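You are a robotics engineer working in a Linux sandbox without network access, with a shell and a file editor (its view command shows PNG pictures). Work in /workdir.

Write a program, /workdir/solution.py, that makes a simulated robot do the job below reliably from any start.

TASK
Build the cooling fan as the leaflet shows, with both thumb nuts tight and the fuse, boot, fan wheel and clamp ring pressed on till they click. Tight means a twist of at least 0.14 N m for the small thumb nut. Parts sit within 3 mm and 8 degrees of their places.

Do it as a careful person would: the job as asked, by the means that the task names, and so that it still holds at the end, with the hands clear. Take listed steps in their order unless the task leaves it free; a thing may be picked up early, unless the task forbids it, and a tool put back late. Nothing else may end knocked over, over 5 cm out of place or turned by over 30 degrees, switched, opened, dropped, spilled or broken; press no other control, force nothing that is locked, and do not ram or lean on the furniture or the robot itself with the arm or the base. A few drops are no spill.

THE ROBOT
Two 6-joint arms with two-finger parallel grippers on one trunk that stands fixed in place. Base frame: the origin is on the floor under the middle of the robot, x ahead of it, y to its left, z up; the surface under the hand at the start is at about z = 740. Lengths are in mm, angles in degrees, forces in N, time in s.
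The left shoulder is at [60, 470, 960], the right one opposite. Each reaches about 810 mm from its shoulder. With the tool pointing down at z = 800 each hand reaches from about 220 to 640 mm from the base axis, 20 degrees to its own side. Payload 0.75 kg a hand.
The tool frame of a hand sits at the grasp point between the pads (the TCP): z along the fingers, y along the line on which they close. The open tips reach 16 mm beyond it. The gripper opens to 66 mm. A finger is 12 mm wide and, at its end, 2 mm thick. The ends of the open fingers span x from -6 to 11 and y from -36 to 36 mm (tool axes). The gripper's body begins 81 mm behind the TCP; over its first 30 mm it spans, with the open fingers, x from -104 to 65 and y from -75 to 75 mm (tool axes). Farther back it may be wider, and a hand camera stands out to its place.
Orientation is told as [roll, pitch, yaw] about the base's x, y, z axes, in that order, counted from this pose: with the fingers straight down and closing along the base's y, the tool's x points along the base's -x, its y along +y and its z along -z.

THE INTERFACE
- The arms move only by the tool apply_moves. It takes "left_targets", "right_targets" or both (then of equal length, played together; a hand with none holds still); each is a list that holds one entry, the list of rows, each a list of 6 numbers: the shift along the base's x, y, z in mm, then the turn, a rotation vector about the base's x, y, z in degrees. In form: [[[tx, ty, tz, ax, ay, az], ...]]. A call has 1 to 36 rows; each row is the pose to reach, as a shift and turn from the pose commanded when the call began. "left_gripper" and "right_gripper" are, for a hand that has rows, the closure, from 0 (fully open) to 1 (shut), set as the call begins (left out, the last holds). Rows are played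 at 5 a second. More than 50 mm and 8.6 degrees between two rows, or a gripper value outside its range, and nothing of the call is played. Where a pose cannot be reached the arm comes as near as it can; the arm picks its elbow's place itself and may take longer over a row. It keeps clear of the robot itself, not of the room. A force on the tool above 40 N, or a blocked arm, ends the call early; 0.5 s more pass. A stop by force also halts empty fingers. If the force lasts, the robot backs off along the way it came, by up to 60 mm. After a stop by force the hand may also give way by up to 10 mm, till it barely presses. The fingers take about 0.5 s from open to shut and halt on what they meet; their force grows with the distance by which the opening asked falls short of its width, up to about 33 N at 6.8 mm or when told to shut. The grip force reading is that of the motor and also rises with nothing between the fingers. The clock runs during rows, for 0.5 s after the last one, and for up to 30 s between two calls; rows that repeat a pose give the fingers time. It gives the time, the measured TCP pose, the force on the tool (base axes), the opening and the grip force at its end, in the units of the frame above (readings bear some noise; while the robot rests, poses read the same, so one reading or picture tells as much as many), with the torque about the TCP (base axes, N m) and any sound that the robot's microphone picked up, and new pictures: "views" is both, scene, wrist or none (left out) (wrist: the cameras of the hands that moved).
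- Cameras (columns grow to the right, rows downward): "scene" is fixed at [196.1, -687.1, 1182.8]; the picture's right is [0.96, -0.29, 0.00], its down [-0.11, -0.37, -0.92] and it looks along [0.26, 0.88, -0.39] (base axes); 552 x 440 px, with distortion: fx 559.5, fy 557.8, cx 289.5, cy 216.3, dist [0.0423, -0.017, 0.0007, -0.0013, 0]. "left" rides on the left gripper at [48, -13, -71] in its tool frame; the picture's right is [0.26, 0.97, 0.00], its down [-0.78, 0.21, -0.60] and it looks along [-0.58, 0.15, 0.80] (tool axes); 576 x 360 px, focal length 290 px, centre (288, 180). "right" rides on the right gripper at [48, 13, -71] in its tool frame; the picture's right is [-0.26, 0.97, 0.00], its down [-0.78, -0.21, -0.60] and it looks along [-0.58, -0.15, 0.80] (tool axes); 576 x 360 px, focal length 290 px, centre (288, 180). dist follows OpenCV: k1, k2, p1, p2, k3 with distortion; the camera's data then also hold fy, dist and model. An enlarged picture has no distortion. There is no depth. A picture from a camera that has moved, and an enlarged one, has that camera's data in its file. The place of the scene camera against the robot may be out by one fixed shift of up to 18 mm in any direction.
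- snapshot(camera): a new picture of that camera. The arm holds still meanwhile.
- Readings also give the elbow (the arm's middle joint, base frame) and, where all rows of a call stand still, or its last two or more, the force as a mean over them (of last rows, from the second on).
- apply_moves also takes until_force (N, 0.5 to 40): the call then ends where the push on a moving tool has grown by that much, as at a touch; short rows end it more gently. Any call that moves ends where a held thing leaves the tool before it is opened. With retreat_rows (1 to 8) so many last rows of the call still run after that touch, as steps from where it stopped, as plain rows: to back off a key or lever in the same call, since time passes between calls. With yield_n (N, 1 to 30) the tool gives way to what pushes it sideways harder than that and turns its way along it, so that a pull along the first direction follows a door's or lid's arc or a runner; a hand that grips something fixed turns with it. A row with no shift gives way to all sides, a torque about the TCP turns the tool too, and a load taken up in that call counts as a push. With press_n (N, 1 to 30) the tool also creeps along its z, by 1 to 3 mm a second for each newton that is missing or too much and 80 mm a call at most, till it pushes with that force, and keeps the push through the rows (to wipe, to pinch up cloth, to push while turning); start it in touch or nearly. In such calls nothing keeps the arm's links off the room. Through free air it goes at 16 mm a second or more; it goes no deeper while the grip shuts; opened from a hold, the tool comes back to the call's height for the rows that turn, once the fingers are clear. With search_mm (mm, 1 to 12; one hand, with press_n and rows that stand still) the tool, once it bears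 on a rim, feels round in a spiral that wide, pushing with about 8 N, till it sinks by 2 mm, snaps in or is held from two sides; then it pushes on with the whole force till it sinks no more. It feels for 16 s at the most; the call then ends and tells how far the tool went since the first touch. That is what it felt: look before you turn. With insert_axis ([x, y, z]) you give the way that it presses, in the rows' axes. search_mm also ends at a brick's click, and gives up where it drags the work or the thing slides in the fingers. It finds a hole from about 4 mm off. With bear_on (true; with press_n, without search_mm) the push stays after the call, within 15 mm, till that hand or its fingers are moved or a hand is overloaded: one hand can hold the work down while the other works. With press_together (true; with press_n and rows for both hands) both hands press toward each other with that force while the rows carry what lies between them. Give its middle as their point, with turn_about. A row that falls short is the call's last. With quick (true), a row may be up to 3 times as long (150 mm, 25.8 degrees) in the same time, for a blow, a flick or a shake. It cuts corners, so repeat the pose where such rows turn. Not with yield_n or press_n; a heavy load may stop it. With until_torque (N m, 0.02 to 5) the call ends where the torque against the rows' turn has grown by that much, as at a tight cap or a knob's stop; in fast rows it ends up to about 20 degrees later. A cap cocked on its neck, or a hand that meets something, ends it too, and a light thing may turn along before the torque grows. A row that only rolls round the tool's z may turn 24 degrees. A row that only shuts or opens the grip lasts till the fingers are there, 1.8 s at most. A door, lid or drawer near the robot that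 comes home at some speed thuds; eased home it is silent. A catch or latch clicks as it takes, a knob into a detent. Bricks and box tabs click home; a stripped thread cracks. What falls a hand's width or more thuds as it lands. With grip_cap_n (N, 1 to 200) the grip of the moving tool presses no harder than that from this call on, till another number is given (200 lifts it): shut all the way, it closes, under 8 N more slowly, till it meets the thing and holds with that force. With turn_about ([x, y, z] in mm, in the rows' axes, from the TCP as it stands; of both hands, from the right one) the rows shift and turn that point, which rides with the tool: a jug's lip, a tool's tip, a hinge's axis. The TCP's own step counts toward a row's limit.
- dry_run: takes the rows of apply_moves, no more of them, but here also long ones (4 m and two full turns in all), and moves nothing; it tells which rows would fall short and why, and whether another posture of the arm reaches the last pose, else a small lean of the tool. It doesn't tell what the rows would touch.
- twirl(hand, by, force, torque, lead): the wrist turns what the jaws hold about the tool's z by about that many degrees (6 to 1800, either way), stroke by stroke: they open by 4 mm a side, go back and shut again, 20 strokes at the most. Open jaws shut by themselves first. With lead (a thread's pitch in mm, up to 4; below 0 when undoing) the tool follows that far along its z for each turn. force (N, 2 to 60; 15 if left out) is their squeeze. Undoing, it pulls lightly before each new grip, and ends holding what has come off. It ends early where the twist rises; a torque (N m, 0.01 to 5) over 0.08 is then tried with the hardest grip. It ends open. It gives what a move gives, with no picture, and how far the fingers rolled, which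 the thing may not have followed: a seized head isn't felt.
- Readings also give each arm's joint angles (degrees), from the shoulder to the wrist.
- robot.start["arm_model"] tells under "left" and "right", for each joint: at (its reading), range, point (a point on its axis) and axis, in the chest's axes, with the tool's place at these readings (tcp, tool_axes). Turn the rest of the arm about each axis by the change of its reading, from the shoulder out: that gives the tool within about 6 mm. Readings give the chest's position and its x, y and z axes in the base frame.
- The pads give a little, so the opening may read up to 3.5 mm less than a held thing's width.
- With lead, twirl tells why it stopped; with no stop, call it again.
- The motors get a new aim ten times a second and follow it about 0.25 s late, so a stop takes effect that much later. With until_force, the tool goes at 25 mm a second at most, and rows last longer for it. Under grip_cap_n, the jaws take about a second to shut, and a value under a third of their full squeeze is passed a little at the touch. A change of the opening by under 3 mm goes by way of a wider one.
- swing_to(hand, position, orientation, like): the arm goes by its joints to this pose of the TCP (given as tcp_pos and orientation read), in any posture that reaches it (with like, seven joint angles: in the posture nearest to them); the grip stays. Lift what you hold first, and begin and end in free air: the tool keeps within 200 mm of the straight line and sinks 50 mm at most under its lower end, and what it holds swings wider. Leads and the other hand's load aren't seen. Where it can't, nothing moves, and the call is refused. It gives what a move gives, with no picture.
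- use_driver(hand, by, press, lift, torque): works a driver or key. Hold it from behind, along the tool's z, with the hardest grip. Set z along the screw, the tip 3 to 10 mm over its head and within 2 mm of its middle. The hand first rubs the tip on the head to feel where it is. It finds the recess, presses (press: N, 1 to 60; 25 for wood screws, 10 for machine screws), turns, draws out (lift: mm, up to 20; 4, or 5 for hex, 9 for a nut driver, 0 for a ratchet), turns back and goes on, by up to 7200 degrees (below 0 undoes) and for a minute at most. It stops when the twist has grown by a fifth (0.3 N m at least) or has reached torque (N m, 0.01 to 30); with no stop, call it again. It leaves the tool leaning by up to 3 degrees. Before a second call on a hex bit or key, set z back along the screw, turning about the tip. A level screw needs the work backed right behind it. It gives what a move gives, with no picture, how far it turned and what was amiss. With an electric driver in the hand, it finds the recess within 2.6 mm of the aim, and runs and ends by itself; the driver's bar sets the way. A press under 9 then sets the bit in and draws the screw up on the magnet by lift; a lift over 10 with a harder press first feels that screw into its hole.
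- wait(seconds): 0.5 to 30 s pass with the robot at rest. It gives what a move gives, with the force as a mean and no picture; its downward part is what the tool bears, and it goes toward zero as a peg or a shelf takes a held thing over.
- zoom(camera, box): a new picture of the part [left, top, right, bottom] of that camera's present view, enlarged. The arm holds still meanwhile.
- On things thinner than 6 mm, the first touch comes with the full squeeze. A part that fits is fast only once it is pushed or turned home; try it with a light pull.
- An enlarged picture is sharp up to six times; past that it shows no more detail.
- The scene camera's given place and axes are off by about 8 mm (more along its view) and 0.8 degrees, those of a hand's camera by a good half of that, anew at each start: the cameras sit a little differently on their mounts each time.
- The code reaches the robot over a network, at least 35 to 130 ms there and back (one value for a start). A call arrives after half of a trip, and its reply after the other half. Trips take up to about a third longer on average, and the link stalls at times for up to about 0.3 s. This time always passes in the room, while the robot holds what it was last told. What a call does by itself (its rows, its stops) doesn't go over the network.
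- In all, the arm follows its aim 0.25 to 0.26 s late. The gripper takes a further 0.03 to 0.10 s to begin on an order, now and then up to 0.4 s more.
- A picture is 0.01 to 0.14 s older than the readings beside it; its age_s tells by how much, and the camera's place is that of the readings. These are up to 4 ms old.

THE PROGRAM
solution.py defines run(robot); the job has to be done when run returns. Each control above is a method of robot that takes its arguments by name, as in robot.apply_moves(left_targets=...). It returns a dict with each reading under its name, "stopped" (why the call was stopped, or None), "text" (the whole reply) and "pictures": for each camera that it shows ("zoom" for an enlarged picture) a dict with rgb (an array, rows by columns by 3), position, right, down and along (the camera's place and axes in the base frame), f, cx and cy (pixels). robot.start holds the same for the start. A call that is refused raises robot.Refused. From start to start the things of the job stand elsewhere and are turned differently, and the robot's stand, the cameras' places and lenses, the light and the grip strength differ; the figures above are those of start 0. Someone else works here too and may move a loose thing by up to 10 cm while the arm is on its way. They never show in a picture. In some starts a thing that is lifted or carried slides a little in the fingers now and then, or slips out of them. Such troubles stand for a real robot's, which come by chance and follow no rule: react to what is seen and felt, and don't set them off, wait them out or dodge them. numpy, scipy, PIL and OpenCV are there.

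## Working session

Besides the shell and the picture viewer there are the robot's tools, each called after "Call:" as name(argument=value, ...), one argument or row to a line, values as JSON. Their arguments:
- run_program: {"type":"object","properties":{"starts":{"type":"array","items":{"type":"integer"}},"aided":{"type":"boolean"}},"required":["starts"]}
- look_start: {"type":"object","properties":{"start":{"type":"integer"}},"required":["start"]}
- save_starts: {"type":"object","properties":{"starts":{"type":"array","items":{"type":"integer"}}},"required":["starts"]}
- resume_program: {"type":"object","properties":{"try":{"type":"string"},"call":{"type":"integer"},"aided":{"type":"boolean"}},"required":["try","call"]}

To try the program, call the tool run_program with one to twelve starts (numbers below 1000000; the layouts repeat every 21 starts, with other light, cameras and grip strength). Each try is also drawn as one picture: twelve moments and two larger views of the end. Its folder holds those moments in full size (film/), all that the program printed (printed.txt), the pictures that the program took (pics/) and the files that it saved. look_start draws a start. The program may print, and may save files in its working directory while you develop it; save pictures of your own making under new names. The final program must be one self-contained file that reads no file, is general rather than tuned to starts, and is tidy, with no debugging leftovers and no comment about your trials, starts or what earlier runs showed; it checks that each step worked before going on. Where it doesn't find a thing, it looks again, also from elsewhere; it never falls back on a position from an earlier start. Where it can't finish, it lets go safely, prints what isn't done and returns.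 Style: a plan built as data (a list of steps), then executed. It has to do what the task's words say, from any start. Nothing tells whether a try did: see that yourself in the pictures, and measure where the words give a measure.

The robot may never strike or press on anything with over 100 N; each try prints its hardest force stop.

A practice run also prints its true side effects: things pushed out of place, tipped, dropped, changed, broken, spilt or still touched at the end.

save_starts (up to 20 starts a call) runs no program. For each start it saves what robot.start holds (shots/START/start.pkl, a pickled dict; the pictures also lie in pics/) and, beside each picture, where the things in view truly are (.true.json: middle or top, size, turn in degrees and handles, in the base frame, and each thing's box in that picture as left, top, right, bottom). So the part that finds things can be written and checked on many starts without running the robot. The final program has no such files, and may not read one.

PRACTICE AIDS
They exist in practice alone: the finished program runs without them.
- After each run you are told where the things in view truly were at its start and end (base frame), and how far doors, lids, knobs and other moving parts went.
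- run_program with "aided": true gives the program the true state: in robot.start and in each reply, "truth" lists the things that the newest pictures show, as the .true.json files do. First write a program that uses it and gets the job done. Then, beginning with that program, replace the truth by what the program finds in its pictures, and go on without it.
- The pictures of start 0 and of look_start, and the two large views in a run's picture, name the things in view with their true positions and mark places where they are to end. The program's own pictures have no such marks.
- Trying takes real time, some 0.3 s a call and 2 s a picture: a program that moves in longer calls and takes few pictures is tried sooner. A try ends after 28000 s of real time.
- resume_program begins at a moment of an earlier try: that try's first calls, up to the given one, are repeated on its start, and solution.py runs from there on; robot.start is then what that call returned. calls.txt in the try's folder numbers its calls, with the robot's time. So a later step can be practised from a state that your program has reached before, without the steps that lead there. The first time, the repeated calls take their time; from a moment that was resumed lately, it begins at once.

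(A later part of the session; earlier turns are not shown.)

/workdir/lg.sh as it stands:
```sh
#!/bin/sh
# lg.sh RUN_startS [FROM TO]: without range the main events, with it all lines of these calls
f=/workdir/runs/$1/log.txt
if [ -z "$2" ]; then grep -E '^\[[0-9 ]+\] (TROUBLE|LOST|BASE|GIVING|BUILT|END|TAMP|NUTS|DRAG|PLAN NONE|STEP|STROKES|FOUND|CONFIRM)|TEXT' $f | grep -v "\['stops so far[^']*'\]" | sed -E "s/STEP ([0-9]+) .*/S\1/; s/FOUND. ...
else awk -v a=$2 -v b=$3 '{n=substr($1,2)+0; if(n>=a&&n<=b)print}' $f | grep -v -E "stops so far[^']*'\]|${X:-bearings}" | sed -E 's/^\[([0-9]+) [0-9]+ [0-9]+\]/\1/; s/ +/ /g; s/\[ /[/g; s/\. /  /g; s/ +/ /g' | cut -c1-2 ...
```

```bash
cd /workdir; for r in runs/044_*; do echo "== $r"; grep -h PROBE $r/log.txt | cut -d']' -f2-; done; for r in runs/044_*; do echo "== $r"; N=120 ./lg.sh $(basename $r) | tr '|' '\n' | grep -v " S[0-9]*$\|NUTS\|STROKES\|snap\|MISSING \[\]\|DRAG over.*None\|BUILT\|PROBE"; done
```

```text
== runs/044_start65
 PROBE left grip 33 tight 66 y115 14 11 14 13 y102 16 15 16 17 y89 26 28 32 33 y78 38 34
 PROBE right grip 33 tight -90 y-20 13 8 8 11 y-34 9 14 12 14 y-49 15 16 17 7 y-62 19 20 25 24 y-75 32 35 37 41 y-86 46 35 32 26 y-89
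== runs/044_start66
 PROBE left grip 23 tight -145 y-79 7 8 10 8 y-92 4 8 5 9 y-106 10 9 9 13 y-119 14 21 20 26 y-131 21 22 15 13 y-133 12 9 16 27 y-133
 PROBE left grip 24 tight -151 y-151 13 8 9 8 y-151 18 23 19 13 y-152 13 7 1 11 y-152 18 27 21 16 y-152 16 10 7 14 y-152 21 27 23 20 y-153
 PROBE left grip 23 tight -39 y3 6 5 11 13 y-9 10 15 20 14 y-20 24 23 28 25 y-30 17 18 16 10 y-31 6 17
== runs/044_start69
 PROBE left grip 24 tight None yNone 4 6 4 9 yNone 3 8 5 6 yNone 9 7 8 6 yNone 10 15 15 16 yNone 22 26 26 32 yNone 22 22 23 17 yNone
 PROBE right grip 24 tight 109 y110 20 14 9 19 y110 27 27 24 17 y109 14 10 6 17 y109 22 32 24 19 y108 14 15
== runs/044_start74
 PROBE left grip 25 tight -116 y-41 8 9 10 7 y-55 12 8 5 9 y-69 10 12 11 9 y-82 8 7 17 15 y-95 16 24 24 25 y-106 21 18 17 14 y-107
 PROBE right grip 24 tight 80 y115 17 18 17 20 y105 22 22 24 24 y92 21 28 29 23 y84 16 12 2 1 y83 10 18 25 22 y83 20 19 10 8 y82
== runs/044_start77
 PROBE left grip 31 tight -126 y-45 9 10 8 9 y-60 7 9 9 9 y-74 9 12 9 11 y-88 12 11 16 23 y-102 12 24 26 26 y-114 33 37 34 31 y-122
 PROBE right grip 31 tight -25 y19 18 5 17 21 y8 20 21 22 24 y-4 30 32 31 34 y-15 16 23 17 17 y-18 14 5 19 26 y-19 28 29 26 24 y-21
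== runs/044_start78
 PROBE left grip 33 tight 135 y-161 11 16 14 16 y-175 16 13 12 0 y172 16 17 23 19 y160 18 18 22 27 y148 30 27 23 22 y145 12 6 16 28 y144
 PROBE right grip 33 tight -137 y-64 11 11 13 11 y-77 10 14 12 14 y-91 11 17 14 17 y-105 18 16 18 21 y-117 21 27 31 34 y-128 25 22 21 10 y-129
== runs/044_start79
 PROBE left grip 33 tight 75 y161 3 9 4 1 y147 11 4 10 4 y133 2 7 7 14 y120 11 12 15 17 y106 19 22 21 25 y93 28 36 27 35 y83
 PROBE left grip 33 tight 19 y37 23 22 31 12 y26 33 38 42 43 y16 25 30
== runs/044_start81
 PROBE left grip 32 tight 180 y-97 9 8 4 8 y-110 6 6 6 6 y-124 7 5 6 10 y-137 9 12 11 19 y-151 18 20 27 26 y-163 29 35 28 23 y-170
 PROBE left grip 32 tight -13 y23 12 14 16 19 y14 20 27 29 28 y2 31 32
== runs/044_start65
139 CONFIRM gold bracket [-111.  -30.    9.] True 0.80 gold bracket
292 LOST silver bracket [-333.  408.    8.]
292 ("the silver bracket isn't where it was") ['fit_part', 'pick', 'grasp', 'look', 'keep_in_sight']
344 CONFIRM silver bracket [-117.   37.    3.] True 0.77 silver bracket
411 DRAG over 70 left [-44.   9.   0.] base [ 0.6 -0.2] 0.3
447 DRAG over 70 left [-44.   9.   0.] base [ 0.6 -0.2] 0.3
461 BASE MOVED [-28.9  16.8] 13.7
462 DRAG over 44 right [-16. -13.   0.] base [-28.9  16.8] 13.7
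1206 ('the fuse lies otherwise than it seemed') ['fit_part', 'pick', 'grasp', 'look']
1585 LOST fan wheel [-111. -247.   21.]
1585 ("the fan wheel isn't where it was") ['fit_part', 'pick', 'grasp', 'look', 'keep_in_sight']
1727 END sim 2198 pic 253 cpu 345

== runs/044_start66
138 CONFIRM silver bracket [-265.  235.   -5.] True 0.66 silver bracket
743 ('the fingers missed the thumb nut') ['tighten']
755 ('the fingers missed the thumb nut') ['tighten']
767 ('the fingers missed the thumb nut') ['tighten']
779 ('the fingers missed the thumb nut') ['tighten']
791 ('the fingers missed the thumb nut') ['tighten']
1413 TAMP left az -29 lean 10
1430 ("the clamp ring doesn't click") ['fit_part', 'bed_down', 'is_home']
1514 TAMP left az -29 lean 10
1541 ("the clamp ring doesn't click") ['fit_part', 'bed_down', 'is_home']
1631 END sim 2120 pic 245 cpu 307

== runs/044_start69
138 CONFIRM thumb nut [ -85. -275.   11.] True 0.65 thumb nut
146 CONFIRM grommet [120. 220.   4.] True 0.83 grommet
171 BASE MOVED [-6.1  2.6] -0.1
171 BASE MOVED [-0.9 -0.2] -0.1
204 BASE MOVED [-4.7 -1.7] 0.2
232 BASE MOVED [-0.3  2.3] 0.1
516 BASE MOVED [-3.3  0.8] 0.6
516 BASE MOVED [1.3 0.2] 0.0
641 BASE MOVED [-6.1  1.7] -0.2
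750 BASE MOVED [-1.3  0.8] 0.0
791 BASE MOVED [-5.6  1.7] -0.7
988 BASE MOVED [-0.8 -0.7] -1.1
1190 END sim 1823 pic 199 cpu 259

== runs/044_start74
138 CONFIRM thumb nut [-128. -331.   -7.] True 0.70 thumb nut
146 CONFIRM collar [-184.  -17.   -8.] True 0.63 collar
545 ('the collar has slid in the fingers') ['fit_part', 'descend', 'make_sure']
576 BASE MOVED [-0.7  2.8] -3.3
611 BASE MOVED [-5.  -1.1] 0.3
640 BASE MOVED [ 1.  -0.7] 0.1
688 ("the gold bracket doesn't go on") ['fit_part', 'descend']
1009 ['stopped in row 8 (right hand): the held thing left the tool; the commanded pose is now the measured one']
1009 ('the right arm was stopped: stopped in row 8 (right hand): the held thing left the tool; the commanded pose is now the measured one') ['fit_part
1010 LOST thumb nut [-118. -190.  134.]
1505 TAMP left az -39 lean 25
1521 ("the clamp ring doesn't click") ['fit_part', 'bed_down', 'is_home']
1541 PLAN NONE clamp ring [ -9.4  -1.8 167.8] tilt 179 [-0.6  0.3] yaw 135.4
1614 END sim 2265 pic 245 cpu 305

== runs/044_start77
139 CONFIRM thumb nut [-165. -199.   -2.] False 0.44 thumb nut
139 MISSING ['thumb nut']
317 DRAG over 29 right [-32.  -8.   0.] base [ 1.1 -0.1] -0.2
331 BASE MOVED [-19.9 -13.8] -11.9
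332 DRAG over 14 left [-13.  11.   0.] base [-19.9 -13.8] -11.9
346 BASE MOVED [-29.3  -2.1] -5.5
896 CONFIRM thumb nut [-165. -200.   -1.] False 0.44 thumb nut
896 MISSING ['thumb nut']
1062 CONFIRM thumb nut [-165. -201.   -0.] True 0.48 thumb nut
1349 ('the boot lies otherwise than it seemed') ['fit_part', 'pick', 'grasp', 'look']
1590 END sim 1930 pic 287 cpu 357

== runs/044_start78
1240 BASE MOVED [0.5 2.3] 10.5
1246 BASE MOVED [1.5 0.4] -0.4
1272 END sim 1930 pic 230 cpu 209

== runs/044_start79
138 CONFIRM silver bracket [-219.  199.   -5.] True 0.72 silver bracket
256 BASE MOVED [-5.2 -0.2] -0.4
283 BASE MOVED [ 1.1 -0. ] 0.0
1109 BASE MOVED [ 1.1 -1.1] 0.2
1347 END sim 1919 pic 203 cpu 262

== runs/044_start81
138 CONFIRM thumb nut [   7. -250.   12.] True 0.75 thumb nut
146 CONFIRM rotor [-214.  210.    3.] True 0.66 rotor
322 DRAG over 37 left [-35.  22.   0.] base [ 0.9 -0.1] -0.1
354 DRAG over 37 left [-35.  22.   0.] base [ 0.9 -0.1] -0.1
388 DRAG over 37 left [-35.  22.   0.] base [ 0.9 -0.1] -0.1
402 BASE MOVED [-23.6  21.9] 13.0
647 ("the gold bracket doesn't go on") ['fit_part', 'descend']
741 ("the gold bracket doesn't go on") ['fit_part', 'descend']
836 ("the gold bracket doesn't go on") ['fit_part', 'descend']
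1472 BASE MOVED [-26.1  20.7] 13.0
1472 BASE MOVED [-22.   22.6] 12.8
1740 TAMP left az -29 lean 20
1764 END sim 2332 pic 241 cpu 319
```

```bash
cd /workdir; X='bearings|wiggle|CHECKP' N=70 ./lg.sh 044_start66 690 815 | cut -c1-6000
```

```text
691 stroke w 20.5 T [-0.11 -0.1 0.3 ] F [-18 7 1.] [-16 29.3 87.8]
693 glide [-15.2 33.3 144.4] miss [-0.6 -0.5 -0.7 0 0.3 0 ] F [2 -1 -4.]
693 STROKES left 20 az 0..-142 lean 15
694 glide [-9.9 32.8 102.3] miss [-0.9 0.1 -0 -0.1 0 0.1] F [0 -1 3.]
697 stroke w 20.5 T [-0.23 -0.1 -0.04] F [-7 6 1.] [-9.7 32.8 89 ]
728 PROBE left grip 23 tight -145 y-79 7 8 10 8 y-92 4 8 5 9 y-106 10 9 9 13 y-119 14 21 20 26 y-131 21 22 15 13 y-133 12 9 16 27 y-133
730 glide [-15.7 32.8 143.7] miss [-0.3 -0.8 1.3 -0 -0.3 0.1] F [1 -1 -4.]
730 STROKES left 20 az 0..-142 lean 15
731 travel right [8 -25 118 0 70 0.] True
732 travel left [-32 35 71 6 61 -35.] True
735 refit o068 thumb nut sc 0.66 sh 1.00 gr 0.3 [-9.8 33 73.3] tilt 1 [0.6 0.2] yaw 0.2 moved [-0.2 0.1 -0.7 -0.2 0.6 0 ] TRUE d[1 1 -0.] T0 Y-133 z[74 93.]
736 glide [-9.8 33 101.6] miss [0.3 -0 -0.8 -0.1 0.1 0.1] F [0 0 2.]
737 stroke w 20.5 T [-0.09 -0.11 0.32] F [-19 8 1.] [-16.1 29.5 87.1]
739 stroke w 18.6 T [-0.04 -0.03 0.14] F [-19 8 2.] [-18.7 25.9 88.4]
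741 stroke w 20.1 T [-0.08 -0.18 0.24] F [-15 6 1.] [-16.2 26.3 88.5]
743 stroke w 17.9 T [-0.06 -0.06 0.25] F [-23 9 3.] [-19.9 26.5 87.8]
743 TROUBLE Trouble('the fingers missed the thumb nut') ['carry_out', 'action', 'tighten']
745 grip 23.9 -> 23.9 1.3 moved [8.5 5.3 -0.9 -0.4 -1.6 -0.3]
746 glide [-9.6 32.8 114.3] miss [0.2 -0.1 -1.9 0.1 -0.2 0 ] F [-9 4 -1.]
747 glide [-7.9 33.7 126.3] miss [0.9 1 0.6 -0.1 -0.3 0.2] F [-12 5 -1.]
748 STROKES left 20 az 0..-142 lean 15
749 travel right [8 -25 118 0 70 0.] True
750 travel left [-32 35 71 6 61 -35.] True
753 refit o069 thumb nut sc 0.65 sh 1.00 gr 0.3 [-9.6 33 73.3] tilt 1 [0.6 0.1] yaw 0.1 moved [0 -0 -0.7 -0.1 0.6 -0 ] TRUE d[2 1 -0.] T0 Y-146 z[74 93.]
754 glide [-9.6 33 101.6] miss [-1.2 -0.2 0.1 -0 -0.2 -0.2] F [0 0 3.]
755 stroke w 17.5 T [-0.09 0.03 0.25] F [-23 10 3.] [-20.1 26.1 87.4]
755 TROUBLE Trouble('the fingers missed the thumb nut') ['carry_out', 'action', 'tighten']
757 grip 23.5 -> 23.6 0.0 moved [10.4 9 2.1 -0.7 -1.4 0 ]
758 glide [-7.8 35.8 116.8] miss [0.5 -1.2 1.1 -0.1 -0.5 -0.1] F [-11 6 -1.]
759 glide [-5.9 35.6 131.8] miss [-0.3 1.1 -1.9 0.1 0.2 0.2] F [-10 4 -1.]
760 STROKES left 20 az 0..-142 lean 15
761 travel right [8 -25 118 0 70 0.] True
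762 travel left [-32 35 71 6 60 -35.] True
765 refit o070 thumb nut sc 0.66 sh 0.94 gr 0.3 [-9.1 33.1 73.5] tilt 0 [0.1 0.2] yaw 0.1 moved [0.2 0.1 0.2 -0.1 -0.5 0 ] TRUE d[2 1 0.] T0 Y-147 z[74 93.]
766 glide [-9.1 33.1 101.8] miss [-1.1 0.1 -1.3 0 -0 0.1] F [0 -0 3.]
767 stroke w 17.9 T [-0.1 -0.02 0.21] F [-23 10 3.] [-19.2 26.9 86.6]
767 TROUBLE Trouble('the fingers missed the thumb nut') ['carry_out', 'action', 'tighten']
769 grip 23.9 -> 23.9 0.0 moved [9.8 7.4 2 -0.5 -1.5 -0.3]
770 glide [-7.6 35.1 116 ] miss [1 -0.6 1 0.1 -0.2 0.3] F [-11 5 -0.]
771 glide [-5.3 35.6 130.8] miss [0.1 0.8 0.9 0 0 0.1] F [-12 5 -1.]
772 STROKES left 20 az 0..-142 lean 15
773 travel right [8 -25 118 0 70 0.] True
774 travel left [-32 35 71 6 60 -35.] True
777 refit o071 thumb nut sc 0.65 sh 0.95 gr -0.2 [-8.9 33.1 73.4] tilt 0 [0.1 0.2] yaw 0.1 moved [-0.1 -0.1 -0.1 0 -0 0 ] TRUE d[2 1 -0.] T0 Y-148 z[74 93.]
778 glide [-8.9 33.1 101.6] miss [-1.4 -0.4 -1.4 -0 -0.1 0 ] F [-0 1 2.]
779 stroke w 18.2 T [-0.02 -0.01 0.22] F [-24 10 3.] [-19.4 26.8 86.4]
779 TROUBLE Trouble('the fingers missed the thumb nut') ['carry_out', 'action', 'tighten']
781 grip 23.9 -> 23.9 0.3 moved [9.1 6.5 0 -0.5 -1.5 -0.2]
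782 glide [-8.4 34.1 113.8] miss [0.5 0.1 -0.3 -0 -0.1 -0.1] F [-11 6 -1.]
783 glide [-6.4 35.3 127.4] miss [0.4 -0.6 0.5 -0 -0.1 0.2] F [-10 5 -1.]
784 STROKES left 20 az 0..-142 lean 15
785 travel right [8 -25 118 0 70 0.] True
786 travel left [-32 35 70 6 60 -35.] True
789 refit o072 thumb nut sc 0.66 sh 0.98 gr 0.7 [-8.8 33.3 73.4] tilt 0 [0.5 0.1] yaw -0.0 moved [-0 0.2 0 0.1 0.4 -0 ] TRUE d[1 1 -0.] T0 Y-150 z[74 93.]
790 glide [-8.7 33.3 101.6] miss [-0.8 -0.5 -1.1 -0 -0.3 -0.1] F [1 -1 2.]
791 stroke w 18.2 T [-0.05 -0.02 0.19] F [-22 9 3.] [-19.2 26.7 86.9]
791 TROUBLE Trouble('the fingers missed the thumb nut') ['carry_out', 'action', 'tighten']
793 grip 23.9 -> 23.9 0.2 moved [10.4 7.9 1.7 -0.6 -1.4 -0.1]
794 glide [-7 35.5 115.9] miss [0.4 -0.5 0.4 -0.2 -0.4 -0.2] F [-12 5 -1.]
795 glide [-5.1 36.1 130.2] miss [-0 0.4 -1.4 0.1 0.1 0.2] F [-0 0 2.]
796 STROKES left 20 az 0..-142 lean 15
797 travel right [8 -25 118 0 70 0.] True
798 travel left [-32 35 70 6 60 -35.] True
801 refit o073 thumb nut sc 0.67 sh 0.95 gr 0.0 [-8.5 33.2 73.3] tilt 0 [0.2 0.2] yaw -0.1 moved [0 -0.2 -0 -0.1 -0.3 0 ] TRUE d[2 1 -0.] T0 Y-150 z[74 93.]
802 glide [-8.5 33.2 101.6] miss [-0.7 0 -1.5 -0.1 -0.2 -0.1] F [0 0 2.]
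803 stroke w 20.5 T [-0.24 -0.21 0.33] F [-19 9 1.] [-14.1 30.1 87.2]
805 stroke w 19.8 T [-0.05 -0.08 0.27] F [-19 6 1.] [-16.3 26.8 88.1]
807 stroke w 19.8 T [-0.18 -0.13 0.24] F [-18 7 -0.] [-15.3 26.7 88.4]
809 glide [-13.5 33.2 144.9] miss [-0.2 -0.2 0.1 -0 0.1 -0.1] F [3 -2 -3.]
809 STROKES left 20 az 0..-142 lean 15
```

```bash
cd /workdir; cat lg.sh; grep -n "clamp ring\|TEXT\|TAMP\|check_seat\|TROUBLE" runs/044_start66/log.txt | awk -F'[][]' '{split($2,a," "); if (a[1]>1330) print a[1], $0}' | cut -d' ' -f1,5- | cut -c1-170
```

```text
#!/bin/sh
# lg.sh RUN_startS [FROM TO]: without range the main events, with it all lines of these calls
f=/workdir/runs/$1/log.txt
if [ -z "$2" ]; then grep -E '^\[[0-9 ]+\] (TROUBLE|LOST|BASE|GIVING|BUILT|END|TAMP|NUTS|DRAG|PLAN NONE|STEP|STROKES|FOUND|CONFIRM)|TEXT' $f | grep -v "\['stops so far[^']*'\]" | sed -E "s/STEP ([0-9]+) .*/S\1/; s/FOUND.*MISSING/MISSING/; s/'carry_out', 'action', //; s/ +TEXT apply_moves//; s/^\[([0-9]+) [0-9]+ [0-9]+\]/\1/; s/TROUBLE (Trouble|Stopped)//" | cut -c1-150 | head -${N:-60} | tr '\n' '|'; echo
else awk -v a=$2 -v b=$3 '{n=substr($1,2)+0; if(n>=a&&n<=b)print}' $f | grep -v -E "stops so far[^']*'\]|${X:-bearings}" | sed -E 's/^\[([0-9]+) [0-9]+ [0-9]+\]/\1/; s/ +/ /g; s/\[ /[/g; s/\. /  /g; s/ +/ /g' | cut -c1-200 | head -${N:-90}; fi
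1342  refit o126 clamp ring sc 0.76 sh 0.89 gr -0.6 [  14.9 -330.7   23.6] tilt 3 [-2.8  0.4] yaw 31.5 moved [ 0.7  0.2  0.1 -0.7 -2.3 -0. ] TRUE d[-0. -1.  0.] T1 Y74 z[
1343 PLAN clamp ring [  15. -330.   29.] T3 right (0, 0, 6.2) az -178 lean 10 -> [-240. -160.  -12.] T0 az 66 lean 13 [60. 44. 83.  2. 40. -2.] 33.6 0.9s
1347  refit o127 clamp ring sc 0.77 sh 0.88 gr 0.2 [-243.5 -158.8   18.1] tilt 1 [ 1. -1.] yaw 59.8 moved [-0.3  0.  -0.   0.8  1.   0. ] TRUE d[-1.  0. -0.] T2 Y102 z[18
1358  refit o128 clamp ring sc 0.78 sh 1.00 gr 0.3 [-239.6 -160.2  -12.1] tilt 3 [-1.5  2.1] yaw 57.6 moved [-0.2 -1.2 -0.1 -2.1 -1.5 -0. ] TRUE d[-2. -0.  0.] T0 Y101 z[
1359 PLAN clamp ring [-240. -160.   -7.] T0 left (0, 0, 6.2) az -56 lean 10 -> [ -9.   0. 122.] T0 az -30 lean 10 [-31.  44.  55.  -3.  71.  -0.] 0.0 0.8s
1364  refit o129 clamp ring sc 0.81 sh 1.00 gr 1.0 [-240.4 -159.7  -11.8] tilt 2 [ 1.8 -1.6] yaw 60.4 moved [-0.6  0.4  0.2  1.6  1.8 -0. ] TRUE d[-2.  0.  1.] T0 Y101 z[
1367  refit o130 clamp ring sc 0.79 sh 1.00 gr 0.1 [-239.9 -159.7  -11.2] tilt 2 [-1.5  1.4] yaw 61.7 moved [ 0.4  0.1  0.6 -1.3 -1.5  0. ] TRUE d[-2.  0.  1.] T0 Y101 z[
1379  refit o131 clamp ring sc 0.74 sh 0.96 gr -0.2 [-238.9 -159.2   24.7] tilt 2 [-0.7  1.3] yaw -58.0 moved [ 0.  -0.1  0.3 -1.1 -0.8  0. ] TRUE d[-2. -0.  1.] T0 Y100 
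1380 PLAN clamp ring [-239. -159.   30.] T2 left (0, 0, 6.2) az 125 lean 6 -> [ -9.   0. 122.] T0 az -25 lean 8 [-32.  45.  53.  -2.  72.  -3.] 0.0 0.8s
1387  refit o132 clamp ring sc 0.74 sh 0.96 gr -0.8 [ -6.1   0.9 153. ] tilt 1 [0.4 0.5] yaw -31.4 moved [ 0.2 -0.   0.1 -0.6  0.2  0. ] TRUE d[1. 1. 1.] T1 Y127 z[153. 1
1392  refit o133 clamp ring sc 0.77 sh 0.96 gr -1.7 [ -9.3   1.6 138.1] tilt 3 [ 1.5 -2.3] yaw -33.3 moved [-0.   0.  -0.2  1.9 -0.6 -0.1] TRUE d[1. 0. 1.] T3 Y127 z[137.
1405  refit o134 clamp ring sc 0.74 sh 0.96 gr 1.4 [ -8.9  -0.1 121.7] tilt 3 [ 3.  -1.2] yaw -34.0 moved [-0.3  0.3 -0.3 -0.1  1.   0. ] TRUE d[ 0.  1. -2.] T4 Y126 z[12
1413  refit o135 clamp ring sc 0.78 sh 1.00 gr -1.6 [ -8.8  -0.  123.1] tilt 2 [-2.1 -0.1] yaw -36.7 moved [-0.2  0.   1.1  0.1 -2.1  0. ] TRUE d[ 1.  1. -0.] T0 Y127 z[1
1413  check_seat -> 1.4340046080984195
1413 TAMP left az -29 lean 10
1417  refit o136 clamp ring sc 0.78 sh 1.00 gr -1.8 [ -8.8  -0.  123.1] tilt 2 [-2.1 -0.2] yaw -35.9 moved [-0.3  0.1  1.1  0.2 -2.1 -0. ] TRUE d[ 1.  1. -0.] T0 Y127 z[1
1417  check_seat -> 1.4379739768994568
1430  refit o137 clamp ring sc 0.77 sh 1.00 gr -1.6 [ -8.7  -0.3 123.1] tilt 2 [-1.9 -0.7] yaw -37.3 moved [-0.2 -0.1  1.1  0.7 -1.9  0. ] TRUE d[ 1.  1. -0.] T0 Y113 z[1
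1430  check_seat -> 1.4041442137032334
1430 TROUBLE Trouble("the clamp ring doesn't click") ['carry_out', 'action', 'fit_part', 'bed_down', 'is_home']
1432 PLAN clamp ring [ -9.  -0. 128.] T178 left (0, 0, 2.8) az -99 lean 49 -> [-178.   44.   -2.] T90 az -120 lean 40 [-20.  39. 104. -52.  55. -44.] 33.6 3.6s
1436  refit o138 clamp ring sc 0.78 sh 1.00 gr 0.0 [ -8.8  -0.8 131.8] tilt 179 [ 0.3 -1.5] yaw -178.0 moved [ 0.2 -0.5 -0.2 -2.1  1.7 -0.1] TRUE d[ 1.  0. -1.] T0 Y113 z
1439  refit o139 clamp ring sc 0.86 sh 1.00 gr 0.6 [ -8.7  -0.1 132.6] tilt 179 [0.1 0.9] yaw -178.0 moved [0.1 0.7 0.8 2.4 0.1 0. ] TRUE d[1. 1. 0.] T0 Y113 z[123. 132.]
1448  refit o140 clamp ring sc 0.83 sh 0.88 gr 1.0 [ -6.4   2.2 170.2] tilt 179 [1.3 0.6] yaw 79.0 moved [ 0.1  0.7  0.4 -0.9 -1.  -0. ] TRUE d[2. 2. 2.] T1 Y116 z[159. 1
1449 PLAN clamp ring [ -6.   2. 167.] T178 left (0, 0, 2.8) az 20 lean 49 -> [-180.   36.   -2.] T90 az 90 lean 41 [-52.  55.  70.  21.  89.  30.] 33.6 4.3s
1454  refit o141 clamp ring sc 0.87 sh 0.90 gr 0.2 [-184.3   32.    25.4] tilt 91 [-0.2 57.3] yaw 125.7 moved [-0.1 -0.2  0.5  0.1  0.   0. ] TRUE d[-1. -0.  1.] T89 Y179
1464  refit o142 clamp ring sc 0.86 sh 1.00 gr 0.6 [-181.1   33.8   -1.7] tilt 90 [-0.8 57.3] yaw 178.9 moved [-2.3 -0.9  0.5 -0.1  0.   0.8] TRUE d[-2. -1.  1.] T90 Y-17
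1465 PLAN clamp ring [-181.   38.   -2.] T90 left (0, 0, 6.2) az -89 lean 45 -> [ -8.  -0. 122.] T0 az 0 lean 45 [-41.  30.  91.  52.  33. -80.] 0.0 2.2s
1469  refit o143 clamp ring sc 0.87 sh 1.00 gr -1.1 [-182.6   35.8   -3.2] tilt 89 [-0.4 57.3] yaw -79.6 moved [-1.5  1.9 -1.2  1.3  0.  -0.4] TRUE d[-4.  1. -0.] T90 Y-1
1472  refit o144 clamp ring sc 0.86 sh 1.00 gr -0.5 [-182.3   35.8   -3.2] tilt 89 [-0.5 57.3] yaw -67.1 moved [ 0.2 -0.2 -0.7  1.3  0.   0.5] TRUE d[-3.  1. -0.] T90 Y-1
1482  refit o145 clamp ring sc 0.85 sh 0.96 gr -0.3 [-186.4   37.1   30.8] tilt 90 [-0.8 57.3] yaw 163.2 moved [ 0.   0.3  0.4 -0.1 -0.   0.3] TRUE d[-3.  2.  1.] T91 Y-1
1483 PLAN clamp ring [-186.   41.   31.] T90 left (0, 0, 6.2) az -89 lean 43 -> [ -8.  -0. 122.] T0 az -75 lean 45 [-19.  34.  84. -58.  45.  91.] 0.0 0.4s
1491  refit o146 clamp ring sc 0.66 sh 0.90 gr 1.4 [ -3.6  -0.9 155.4] tilt 5 [ 0.7 -4.7] yaw -76.0 moved [ 0.2 -1.8 -1.3  4.5  1.2  0. ] TRUE d[0. 1. 1.] T179 Y49 z[154.
1496  refit o147 clamp ring sc 0.67 sh 0.97 gr 2.2 [-10.    1.8 136. ] tilt 3 [ 2.  -1.7] yaw -75.6 moved [-0.2  1.8  0.7 -0.3  0.9  0. ] TRUE d[1. 1. 1.] T177 Y50 z[135.
1506  refit o148 clamp ring sc 0.67 sh 0.97 gr 3.1 [ -8.9  -0.  121.9] tilt 3 [ 1.8 -1.9] yaw -74.6 moved [-0.2  0.2 -0.8  2.1  1.7 -0. ] TRUE d[ 0.  2. -1.] T175 Y50 z[1
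1514  refit o149 clamp ring sc 0.80 sh 0.84 gr 0.6 [ -7.3  -0.  121.2] tilt 1 [-0.8 -0.2] yaw -75.9 moved [ 1.2  0.3 -0.8  0.2 -0.8 -0. ] TRUE d[ 2.  2. -1.] T180 Y51 z[1
1514  check_seat -> -0.6049786369372612
1514 TAMP left az -29 lean 10
1522  refit o150 clamp ring sc 0.80 sh 1.00 gr -1.2 [ -8.2  -0.3 121.9] tilt 2 [-1.5 -0.8] yaw -78.1 moved [ 0.2  0.  -0.1  0.8 -1.5 -0. ] TRUE d[ 1.  2. -1.] T180 Y51 z[
1522  check_seat -> 0.17353780190978796
1541  refit o151 clamp ring sc 0.79 sh 1.00 gr -1.1 [ -8.1  -0.4 121.9] tilt 2 [-1.6 -1. ] yaw -78.3 moved [ 0.4 -0.2 -0.1  1.  -1.6 -0. ] TRUE d[ 1.  1. -1.] T180 Y50 z[
1541  check_seat -> 0.17707904839001287
1541 TROUBLE Trouble("the clamp ring doesn't click") ['carry_out', 'action', 'fit_part', 'bed_down', 'is_home']
1543 PLAN clamp ring [ -8.  -1. 126.] T178 left (0, 0, 2.8) az -85 lean 49 -> [-178.   44.   -2.] T90 az -120 lean 40 [-20.  39. 104. -52.  55. -44.] 33.6 4.8s
1547  refit o152 clamp ring sc 0.86 sh 1.00 gr 0.4 [ -8.6   0.1 131. ] tilt 179 [ 0.3 -1.2] yaw -179.0 moved [-0.2  0.7  0.2 -2.2  1.3 -0. ] TRUE d[ 0.  2. -0.] T180 Y50 
1550  refit o153 clamp ring sc 0.82 sh 1.00 gr 0.2 [ -8.7   1.  131.4] tilt 179 [-0.1 -1. ] yaw 180.0 moved [-0.1  0.9  0.4  0.3  0.4 -0. ] TRUE d[ 0.  3. -0.] T180 Y50 z
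1560  refit o154 clamp ring sc 0.83 sh 0.93 gr -0.2 [ -6.7   1.4 167.4] tilt 179 [-0.7  0.6] yaw 92.6 moved [-0.1  0.1  0.3  1.2  0.4 -0. ] TRUE d[1. 2. 1.] T179 Y51 z[15
1561 PLAN clamp ring [ -7.   1. 164.] T179 left (0, 0, 2.8) az 139 lean 52 -> [-178.   44.   -2.] T90 az -119 lean 38 [-20.  39. 105. -52.  53. -44.] 33.6 3.1s
1566  refit o155 clamp ring sc 0.87 sh 0.93 gr -0.4 [-181.3   42.3   25. ] tilt 90 [-28.4 -49.7] yaw 160.4 moved [-0.  -0.1  0.4 -0.2  0.1  0.2] TRUE d[-1.  1.  1.] T91 Y
1575  refit o156 clamp ring sc 0.86 sh 1.00 gr -0.3 [-179.    43.7   -1.9] tilt 89 [-28.5 -49.7] yaw 11.8 moved [-2.6  0.8  0.3 -0.5  0.3  0.2] TRUE d[-1.  2.  1.] T90 Y1
1576 PLAN clamp ring [-181.   40.   -2.] T90 left (0, 0, 6.2) az 60 lean 44 -> [ -8.  -0. 122.] T0 az 0 lean 45 [-41.  30.  91.  53.  34. -81.] 0.0 2.0s
1580  refit o157 clamp ring sc 0.85 sh 1.00 gr -0.2 [-179.    42.4   -2.6] tilt 89 [-28.4 -49.7] yaw 40.2 moved [ 0.1 -1.2 -0.4 -0.9  0.5  0.1] TRUE d[-1.  1.  1.] T90 Y1
1583  refit o158 clamp ring sc 0.83 sh 1.00 gr 0.2 [-179.    42.5   -2. ] tilt 90 [-28.4 -49.8] yaw -117.8 moved [ 0.   0.1  0.2  0.1 -0.  -0. ] TRUE d[-1.  1.  1.] T90 Y
1592  refit o159 clamp ring sc 0.84 sh 0.94 gr -0.4 [-178.8   41.9   34.1] tilt 91 [-28.1 -49.9] yaw 28.4 moved [ 0.   0.3  0.4  0.5 -0.3  0.2] TRUE d[-2. -0.  1.] T90 Y1
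1593 PLAN clamp ring [-181.   38.   34.] T91 left (0, 0, 6.2) az 60 lean 45 -> [ -8.  -0. 122.] T0 az -75 lean 45 [-19.  34.  84. -57.  45.  90.] 0.0 0.4s
1600  refit o160 clamp ring sc 0.77 sh 0.95 gr -0.7 [ -2.1   0.  154.2] tilt 1 [-1.1  0.1] yaw -74.6 moved [ 0.8 -0.5 -0.6 -0.2 -0.9 -0. ] TRUE d[ 2.  1. -0.] T0 Y159 z[1
1606  refit o161 clamp ring sc 0.72 sh 0.94 gr -2.1 [ -9.    0.1 135.4] tilt 1 [1.2 0.6] yaw -74.1 moved [-0.5 -0.2  0.3 -0.4  0.6  0. ] TRUE d[ 1.  0. -0.] T1 Y159 z[135
1617  refit o162 clamp ring sc 0.68 sh 0.94 gr 3.0 [ -9.   -0.7 122.7] tilt 0 [ 0.4 -0.2] yaw -71.7 moved [-0.1 -0.2 -0.5  1.2  0.3 -0. ] TRUE d[ 1.  0. -1.] T1 Y158 z[12
1619    TEXT apply_moves ['heard: snap']
1627  refit o163 clamp ring sc 0.80 sh 0.93 gr 0.1 [ -7.6   0.2 121.7] tilt 1 [-0.8  0.2] yaw -77.9 moved [ 0.8  0.5 -0.3 -0.2 -0.8  0. ] TRUE d[ 1.  1. -1.] T0 Y158 z[12
1627  check_seat -> -0.17705360012878657
```

```bash
cd /workdir; X='bearings|CHECKP' N=70 ./lg.sh 044_start66 1392 1430; echo; X='bearings|CHECKP' N=70 ./lg.sh 044_start66 1606 1627; grep -n "^RING\|^NUT\|^WHEEL" -A6 src/30_parts.py | head -50
```

```text
1392 refit o133 clamp ring sc 0.77 sh 0.96 gr -1.7 [-9.3 1.6 138.1] tilt 3 [1.5 -2.3] yaw -33.3 moved [-0 0 -0.2 1.9 -0.6 -0.1] TRUE d[1 0 1.] T3 Y127 z[137 147.]
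1393 edge [-7.8 0 136.3] [2 1.2 0.3] p0 F [-4 3 0] 18.6
1394 edge [-7.7 0.8 135.1] [1.3 1.8 0.1] p0 F [-5 3 -1] 18.6
1395 edge [-10.2 -0.6 131.2] [1.2 2.8 -0.4] p0 F [-9 6 -2] 18.6
1396 edge [-9.3 0.5 131.2] [1.6 2.6 -0 ] p0 F [-3 2 0] 18.6
1397 edge [-9.1 0.5 131.3] [1.5 2.5 -0 ] p0 F [-8 5 -1] 18.6
1398 edge [-8.9 -0.9 131.2] [1.2 2.4 -0.4] p0 F [-2 3 1] 18.6
1399 edge [-7.9 1.2 130.7] [1.8 2.1 -0 ] p0 F [2 -1 0] 18.6
1400 edge [-8.8 1.2 129.2] [1.8 2.3 -0.1] p0 F [-4 3 1] 18.6
1401 edge [-8.7 -0.7 123.9] [1.5 2.6 -0.1] p0 F [4 -1 3] 18.6
1405 refit o134 clamp ring sc 0.74 sh 0.96 gr 1.4 [-8.9 -0.1 121.7] tilt 3 [3 -1.2] yaw -34.0 moved [-0.3 0.3 -0.3 -0.1 1 0 ] TRUE d[0 1 -2.] T4 Y126 z[122 133.]
1407 grip 25.6 -> 25.5 0.0 moved [-0.1 -0 0 -0 0 -0 ]
1408 glide [-9.1 0.1 181.6] miss [-0 -0.5 3.4 -0.2 0.2 0.1] F [0 -1 -3.]
1413 refit o135 clamp ring sc 0.78 sh 1.00 gr -1.6 [-8.8 -0 123.1] tilt 2 [-2.1 -0.1] yaw -36.7 moved [-0.2 0 1.1 0.1 -2.1 0 ] TRUE d[1 1 -0.] T0 Y127 z[123 132.]
1413 check_seat -> 1.4340046080984195
1413 TAMP left az -29 lean 10
1414 travel left [-31 43 47 -3 79 -2.] True
1417 refit o136 clamp ring sc 0.78 sh 1.00 gr -1.8 [-8.8 -0 123.1] tilt 2 [-2.1 -0.2] yaw -35.9 moved [-0.3 0.1 1.1 0.2 -2.1 -0 ] TRUE d[1 1 -0.] T0 Y127 z[123 132.]
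1417 check_seat -> 1.4379739768994568
1418 glide [-4.7 -2.6 155.1] miss [-1.4 -0.9 -3.1 0.4 0.3 -0.2] F [2 -1 2.]
1419 edge [-9.5 0.1 133.4] [0.5 -0.1 0.2] p0 F [1 -1 2] 34.6
1420 grip 15.0 -> 16.7 0.1 moved [-0.1 -0.1 -0.8 -0 -0.1 -0 ]
1421 edge [-8.1 -0.1 130.8] [0.6 -0.2 -0.2] p0 F [-5 3 1] 16.0
1422 edge [-7.8 -0.2 129.7] [0.2 -0.3 0.2] p0 F [8 -4 9] 16.0
1423 glide [-3.3 -2.9 150.7] miss [-0.6 0.1 0.8 0 0.2 0.1] F [2 -1 -4.]
1424 glide [-7 -1.1 193.4] miss [-1 -0.1 1 -0.1 0.2 -0.1] F [3 -1 -3.]
1425 grip 35.0 -> 34.6 0.1 moved [0.1 -0 0.5 0 -0.1 0.1]
1425 bed_down -> False
1430 refit o137 clamp ring sc 0.77 sh 1.00 gr -1.6 [-8.7 -0.3 123.1] tilt 2 [-1.9 -0.7] yaw -37.3 moved [-0.2 -0.1 1.1 0.7 -1.9 0 ] TRUE d[1 1 -0.] T0 Y113 z[123 132.]
1430 check_seat -> 1.4041442137032334
1430 TROUBLE Trouble("the clamp ring doesn't click") ['carry_out', 'action', 'fit_part', 'bed_down', 'is_home']

1606 refit o161 clamp ring sc 0.72 sh 0.94 gr -2.1 [-9 0.1 135.4] tilt 1 [1.2 0.6] yaw -74.1 moved [-0.5 -0.2 0.3 -0.4 0.6 0 ] TRUE d[1 0 -0.] T1 Y159 z[135 144.]
1607 edge [-8.6 -0.4 134.5] [-0.8 0.2 -0.4] p0 F [1 0 2] 18.6
1608 edge [-8.8 -0.6 134 ] [-0.9 0.2 -0.5] p0 F [0 -1 3] 18.6
1609 edge [-8.9 -0.1 132.3] [-0.9 0.2 -0.3] p0 F [1 0 1] 18.6
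1610 edge [-9 0.3 128.7] [-0.6 0.4 -0.1] p0 F [-2 1 2] 18.6
1611 edge [-8.6 0.1 128 ] [-0.7 0.3 -0 ] p0 F [0 0 2] 18.6
1612 edge [-8.8 0.1 126.3] [-0.7 0.4 -0.1] p0 F [-1 0 3] 18.6
1613 edge [-9 -0.6 123.3] [-0.8 0.3 -0.2] p0 F [-3 1 2] 18.6
1617 refit o162 clamp ring sc 0.68 sh 0.94 gr 3.0 [-9 -0.7 122.7] tilt 0 [0.4 -0.2] yaw -71.7 moved [-0.1 -0.2 -0.5 1.2 0.3 -0 ] TRUE d[1 0 -1.] T1 Y158 z[123 132.]
1618 edge [-7.3 -0.2 122.8] [-0.9 0.4 -0.2] p0 F [-3 2 4] 18.6
1619 TEXT apply_moves ['heard: snap']
1619 edge [-8.1 -0.2 121.6] [-1.1 0.5 -0.1] p0 F [-4 1 6] 18.6
1621 grip 25.6 -> 25.5 0.0 moved [-0.1 0.1 -0.3 0 -0.1 -0.2]
1622 glide [-13.8 22.3 178 ] miss [-0.7 -1.5 0.7 0.2 -0.2 -0.1] F [9 -3 -2.]
1627 refit o163 clamp ring sc 0.80 sh 0.93 gr 0.1 [-7.6 0.2 121.7] tilt 1 [-0.8 0.2] yaw -77.9 moved [0.8 0.5 -0.3 -0.2 -0.8 0 ] TRUE d[1 1 -1.] T0 Y158 z[122 131.]
1627 check_seat -> -0.17705360012878657
1627 BUILT
189:RING = Kind("clamp ring", sleeve(9.8, 9, "gloss", 5.9), ROUND, (0, 90), [Pinch((0, 0, z), 19.6) for z in (6.2, 2.8)], (9, 15),
190-            True, (45,))
191-SILVER = Kind("silver bracket", bracket("steel", 12, (0, 8), (0, 10.5), 3.1), 2, (0, 90, 180),
192-              boss_pinches(6.7, (0, 10.5), 8), (10.5, 13))
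193-GOLD = Kind("gold bracket", bracket("gold", 18, (10, 18), (10, 21), 0), 2, (0, 90, 180),
194-            boss_pinches(16, (10, 21), 18), (21, 12))
195-FUSE = Kind("fuse", cap("red"), 2, (0, 90, 180), CAP_PINCHES, (17, 2), slotted=True)
--
197:WHEEL = Kind("fan wheel", wheel(), 5, (0,),
198-             [Pinch((0, 0, 28.5), 20, range(0, 72, 12)), Pinch((0, 0, 37.5), 12, range(0, 72, 12), 1.5)], (41, 2), leans=(18,))
199-COIL_PINCHES = [Pinch((26, 0, 21.3), 38, (0, 180)), Pinch((26, 0, 22.6), 38, (0, 180), 0.4),
200-                *[Pinch((26, 0, 22), 38, (0, 180), 30.0, roll=3.5 * side) for side in SIDES]]
201-STATOR = Kind("stator", stator(), 1, (-11,), COIL_PINCHES, (16, 35), leans=(5, 24), weight=2.8)
202-ROTOR = Kind("rotor", rotor(), ROUND, (0, 90), [Pinch((0, 0, height), 4.8, offset=(0, 0, 2)) for height in (40, 70)], (26.8, 14),
203-             weight=1.0)
204:NUT_PINCHES = [Pinch((0, 0, 14.8), 22), Pinch((0, 0, 12.5), 22, cost=1.5), Pinch((0, 0, 16), 22, cost=30.0, offset=(-2, 0, -1))]
205:NUT = Kind("thumb nut", nut(), ROUND, (0, 64, 90, 180), NUT_PINCHES, (19.1, 11))
206-KIT = {GROMMET: 2, SILVER: 1, STATOR: 1, ROTOR: 1, COLLAR: 1, GOLD: 1, NUT: 2, FUSE: 1, BOOT: 1, WHEEL: 1, RING: 1}
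207-
```

```bash
cd /workdir; X='bearings|CHECKP|travel' N=100 ./lg.sh 044_start81 560 650 | cut -c1-190
```

```text
561 refit o053 collar sc 0.83 sh 0.91 gr 2.9 [-35.8 19.4 57 ] tilt 1 [1.3 -0.2] yaw -14.2 moved [0.7 -0.1 0.6 0.2 1.3 0 ] TRUE d[1 -1 0.] T3 Y17 z[56 65.]
561 check_seat -> 0.7798819196641773
561 STEP 8 put the gold bracket on
562 PLAN gold bracket [-300 0 -1.] T0 left (0, 0, 16) az 119 lean 25 -> [-36 19 56.] T0 az -76 lean 25 [-26 50 58 -26 58 -116.] 0.0 0.4s
566 refit o054 gold bracket sc 0.64 sh 1.00 gr -1.1 [-300.7 0.8 9 ] tilt 172 [7.9 2.7] yaw 30.1 moved [-1 0.5 20.7 -85.8 148.8 -2.4] TRUE d[2 0 1.] T0 Y-60 z[-12 9.]
567 glide [-293.9 -10.1 32.2] miss [1 0.8 -1.3 0.1 0 -0.1] F [0 0 1.]
569 refit o055 gold bracket sc 0.64 sh 1.00 gr 0.7 [-299.7 1.5 -11.5] tilt 3 [-2 -2.5] yaw -149.9 moved [0.5 0.6 0.2 2.5 -2 0.2] TRUE d[1 -0 1.] T0 Y-60 z[-12 9.]
570 glide [-295.5 -7.2 18.1] miss [1.1 -0.1 -0.9 0.1 0 0.2] F [0 -1 2.]
571 edge [-300.4 1.7 2.7] [-0 0.1 0.2] p0 F [2 -3 1] 32.7
572 edge [-300.6 0.3 4.8] [-0 0.1 0.3] p0 F [-4 6 1] 32.7
573 grip 0.0 -> 18.0 4.3 moved [-0.1 -1.3 1.1 -0.2 0.2 -0.2]
574 grip 0.0 -> 17.4 30.6 moved [-0 -0.1 -0 -0 -0 0 ]
575 glide [-296.3 -8.6 26.2] miss [0.4 -0.9 1.6 -0.3 -0.2 0 ] F [3 -4 -4.]
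576 glide [-296 -9.5 52.4] miss [1.2 -1.1 1.9 -0.2 0 -0.2] F [0 -0 -4.]
579 refit o056 gold bracket sc 0.71 sh 0.99 gr 0.3 [-299.3 -2.4 27.9] tilt 1 [-0.8 0.3] yaw -150.3 moved [0.3 0.1 0.8 0.3 -0.5 -0 ] TRUE d[0 -0 1.] T1 Y-60 z[26 48.]
580 PLAN gold bracket [-299 -3 39.] T1 left (0, 0, 16) az 120 lean 24 -> [-36 19 56.] T0 az -74 lean 24 [-26 49 60 -25 56 -116.] 0.0 0.4s
585 refit o057 gold bracket sc 0.70 sh 0.98 gr 0.8 [-36.1 21.9 125 ] tilt 0 [-0 -0.] yaw 13.4 moved [0 0.4 -0 1 0.4 -0 ] TRUE d[1 2 0.] T1 Y103 z[125 146.]
586 edge [-37.7 20.3 116.4] [0 0.8 -0.2] p0 F [-7 4 -2] 17.4
587 edge [-35 18.5 112.6] [-0.3 0.2 -0.3] p0 F [-2 0 1] 17.4
588 edge [-36.1 18.2 107 ] [-0.3 0.8 -0.4] p0 F [-7 4 -1] 17.4
591 refit o058 gold bracket sc 0.70 sh 0.98 gr 0.6 [-36.2 17.9 106.7] tilt 0 [0.5 0.2] yaw 12.8 moved [0 -0.1 -0.4 0.2 -0.3 0.1] TRUE d[1 1 0.] T0 Y103 z[107 128.]
592 edge [-36.4 19.7 104 ] [0.1 0.9 -0.2] p0 F [-8 4 0] 17.4
593 edge [-35.9 20 102.4] [0.2 0.9 -0.2] p0 F [-10 4 0] 17.4
594 edge [-36.8 18.3 101.6] [-0.1 1 -0.7] p0 F [-6 2 0] 17.4
595 edge [-36.7 18.3 101.6] [-0.1 1 -0.7] p0 F [-5 2 0] 17.4
596 edge [-35.6 19.6 101.6] [0.2 0.9 -0.3] p0 F [-8 3 0] 17.4
597 edge [-35.4 18.4 101.7] [0 0.8 -0.7] p0 F [-8 5 2] 17.4
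598 edge [-35.4 18.6 101.5] [0 0.8 -0.8] p0 F [3 -1 7] 17.4
599 edge [-35.9 19.6 101.1] [-0 1.1 -0.6] p2 F [-4 2 11] 17.4
600 edge [-34.1 19.2 100.6] [-0.2 0.7 -0.3] p5 F [6 -2 16] 17.4
601 glide [-36.2 29.4 138.3] miss [-1.7 -0 -2.3 0.3 0.1 -0.4] F [1 -1 -5.]
606 refit o059 gold bracket sc 0.70 sh 0.97 gr 0.4 [-35.9 19 109.3] tilt 1 [-0.6 -0.2] yaw 12.5 moved [0.6 -0 0.2 0.1 -0.9 0 ] TRUE d[0 0 -0.] T1 Y102 z[109 131.]
607 edge [-33.7 18.6 112 ] [0.9 -1.4 0.2] p0 F [11 -4 -2] 17.4
608 edge [-38.9 19.9 105.4] [1.2 0 0.5] p0 F [-1 0 1] 17.4
609 edge [-37.8 19.4 101.9] [1.2 -0 0.6] p0 F [-3 3 1] 17.4
610 edge [-37 18.5 101.5] [1.2 -0.3 0.6] p0 F [-4 3 2] 17.4
611 edge [-35.7 17.5 101.2] [1.3 -0.8 0.2] p0 F [-3 2 4] 17.4
612 edge [-37 17.7 101.2] [1.7 -0.5 0.1] p0 F [-3 1 6] 17.4
613 edge [-36.6 17.8 101.2] [0.5 -0.1 0.5] p0 F [8 -3 7] 17.4
614 edge [-36.5 18 101.2] [0.4 0 0.2] p0 F [3 -2 7] 17.4
615 edge [-36.5 18.3 101.1] [-0.3 0.2 -0 ] p0 F [6 -3 11] 17.4
616 edge [-36.5 18.4 101 ] [-0.3 0.2 -0.1] p2 F [5 -3 14] 17.4
617 edge [-36.6 18.8 100.8] [-0.3 0.2 -0.1] p5 F [2 -2 16] 17.4
618 glide [-39.1 29.1 138 ] miss [-1.6 2.3 -3 0.4 0.2 -0.3] F [2 -1 -4.]
623 refit o060 gold bracket sc 0.71 sh 0.97 gr 0.1 [-38.2 21.2 108.8] tilt 0 [-0.2 -0 ] yaw 12.8 moved [0.3 -0.1 0.3 -0 -0.4 0.1] TRUE d[1 0 0.] T1 Y103 z[109 130.]
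624 edge [-34 20.9 110.7] [0.7 -1.5 0.4] p0 F [9 -3 -2] 17.4
625 edge [-36.2 19.5 105.8] [0.5 -0.9 0.5] p0 F [0 0 1] 17.4
626 edge [-38.1 20.1 102.3] [0.7 -0.5 0.4] p0 F [1 -2 1] 17.4
627 edge [-37.9 19.9 101.5] [0.7 -0.5 0.4] p0 F [-4 2 1] 17.4
628 edge [-36.6 19.3 101.1] [0.5 -0.8 0.5] p0 F [3 -1 6] 17.4
629 edge [-35.5 17.2 101.2] [-0.2 -1.2 0.5] p0 F [6 -3 7] 17.4
630 edge [-35.5 17.3 101.1] [-0.1 -1.2 0.6] p0 F [4 -3 9] 17.4
631 glide [-38.8 27.5 137.7] miss [-0.5 0.7 -2.8 0.3 0.1 0.1] F [2 -0 -3.]
636 refit o061 gold bracket sc 0.70 sh 0.97 gr 0.2 [-35.8 18.3 109.1] tilt 1 [-1.2 -0.2] yaw 13.7 moved [-0 0 0 0 0.1 -0 ] TRUE d[0 0 -0.] T2 Y104 z[109 131.]
637 edge [-34.8 20.8 110 ] [1.4 -1.6 0.6] p0 F [2 0 -2] 17.4
638 edge [-40 18.7 103.4] [1 -0.8 0.3] p0 F [0 0 2] 17.4
639 edge [-39.4 19.2 101.3] [0.5 -0.6 0.2] p0 F [-8 3 1] 17.4
640 edge [-37.2 19.8 101.4] [0 -0.6 0.4] p0 F [-7 3 3] 17.4
641 edge [-36.1 18.9 101.4] [-0.5 -0.5 0.3] p0 F [-10 4 3] 17.4
642 edge [-36.2 18.8 101.5] [-0.5 -0.5 0.1] p0 F [-9 4 2] 17.4
643 edge [-36.1 19 101.4] [-0.4 -0.5 0.1] p0 F [-1 0 6] 17.4
644 edge [-36 18.9 101.3] [-0.4 -0.5 0.1] p0 F [-3 1 9] 17.4
645 edge [-36.1 19 101.2] [-0.4 -0.3 0.2] p2 F [-4 2 13] 17.4
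646 edge [-36.2 19 101 ] [-0.4 -0.2 0.2] p5 F [-2 0 16] 17.4
647 glide [-39 29.4 137.7] miss [0.3 1.3 -5 0.4 0.5 0.3] F [5 -2 -3.]
647 TROUBLE Trouble("the gold bracket doesn't go on") ['carry_out', 'action', 'fit_part', 'descend']
649 glide [-38.4 30.9 147.7] miss [0.1 -0.2 -2.1 0.1 0.1 0.1] F [2 -1 -4.]
650 PLAN gold bracket [-35 21 130.] T1 left (0, 0, 16) az -77 lean 25 -> [-300 -0 -12.] T0 az 119 lean 25 [-55 53 66 -0 87 7.] 32.8 0.3s
```

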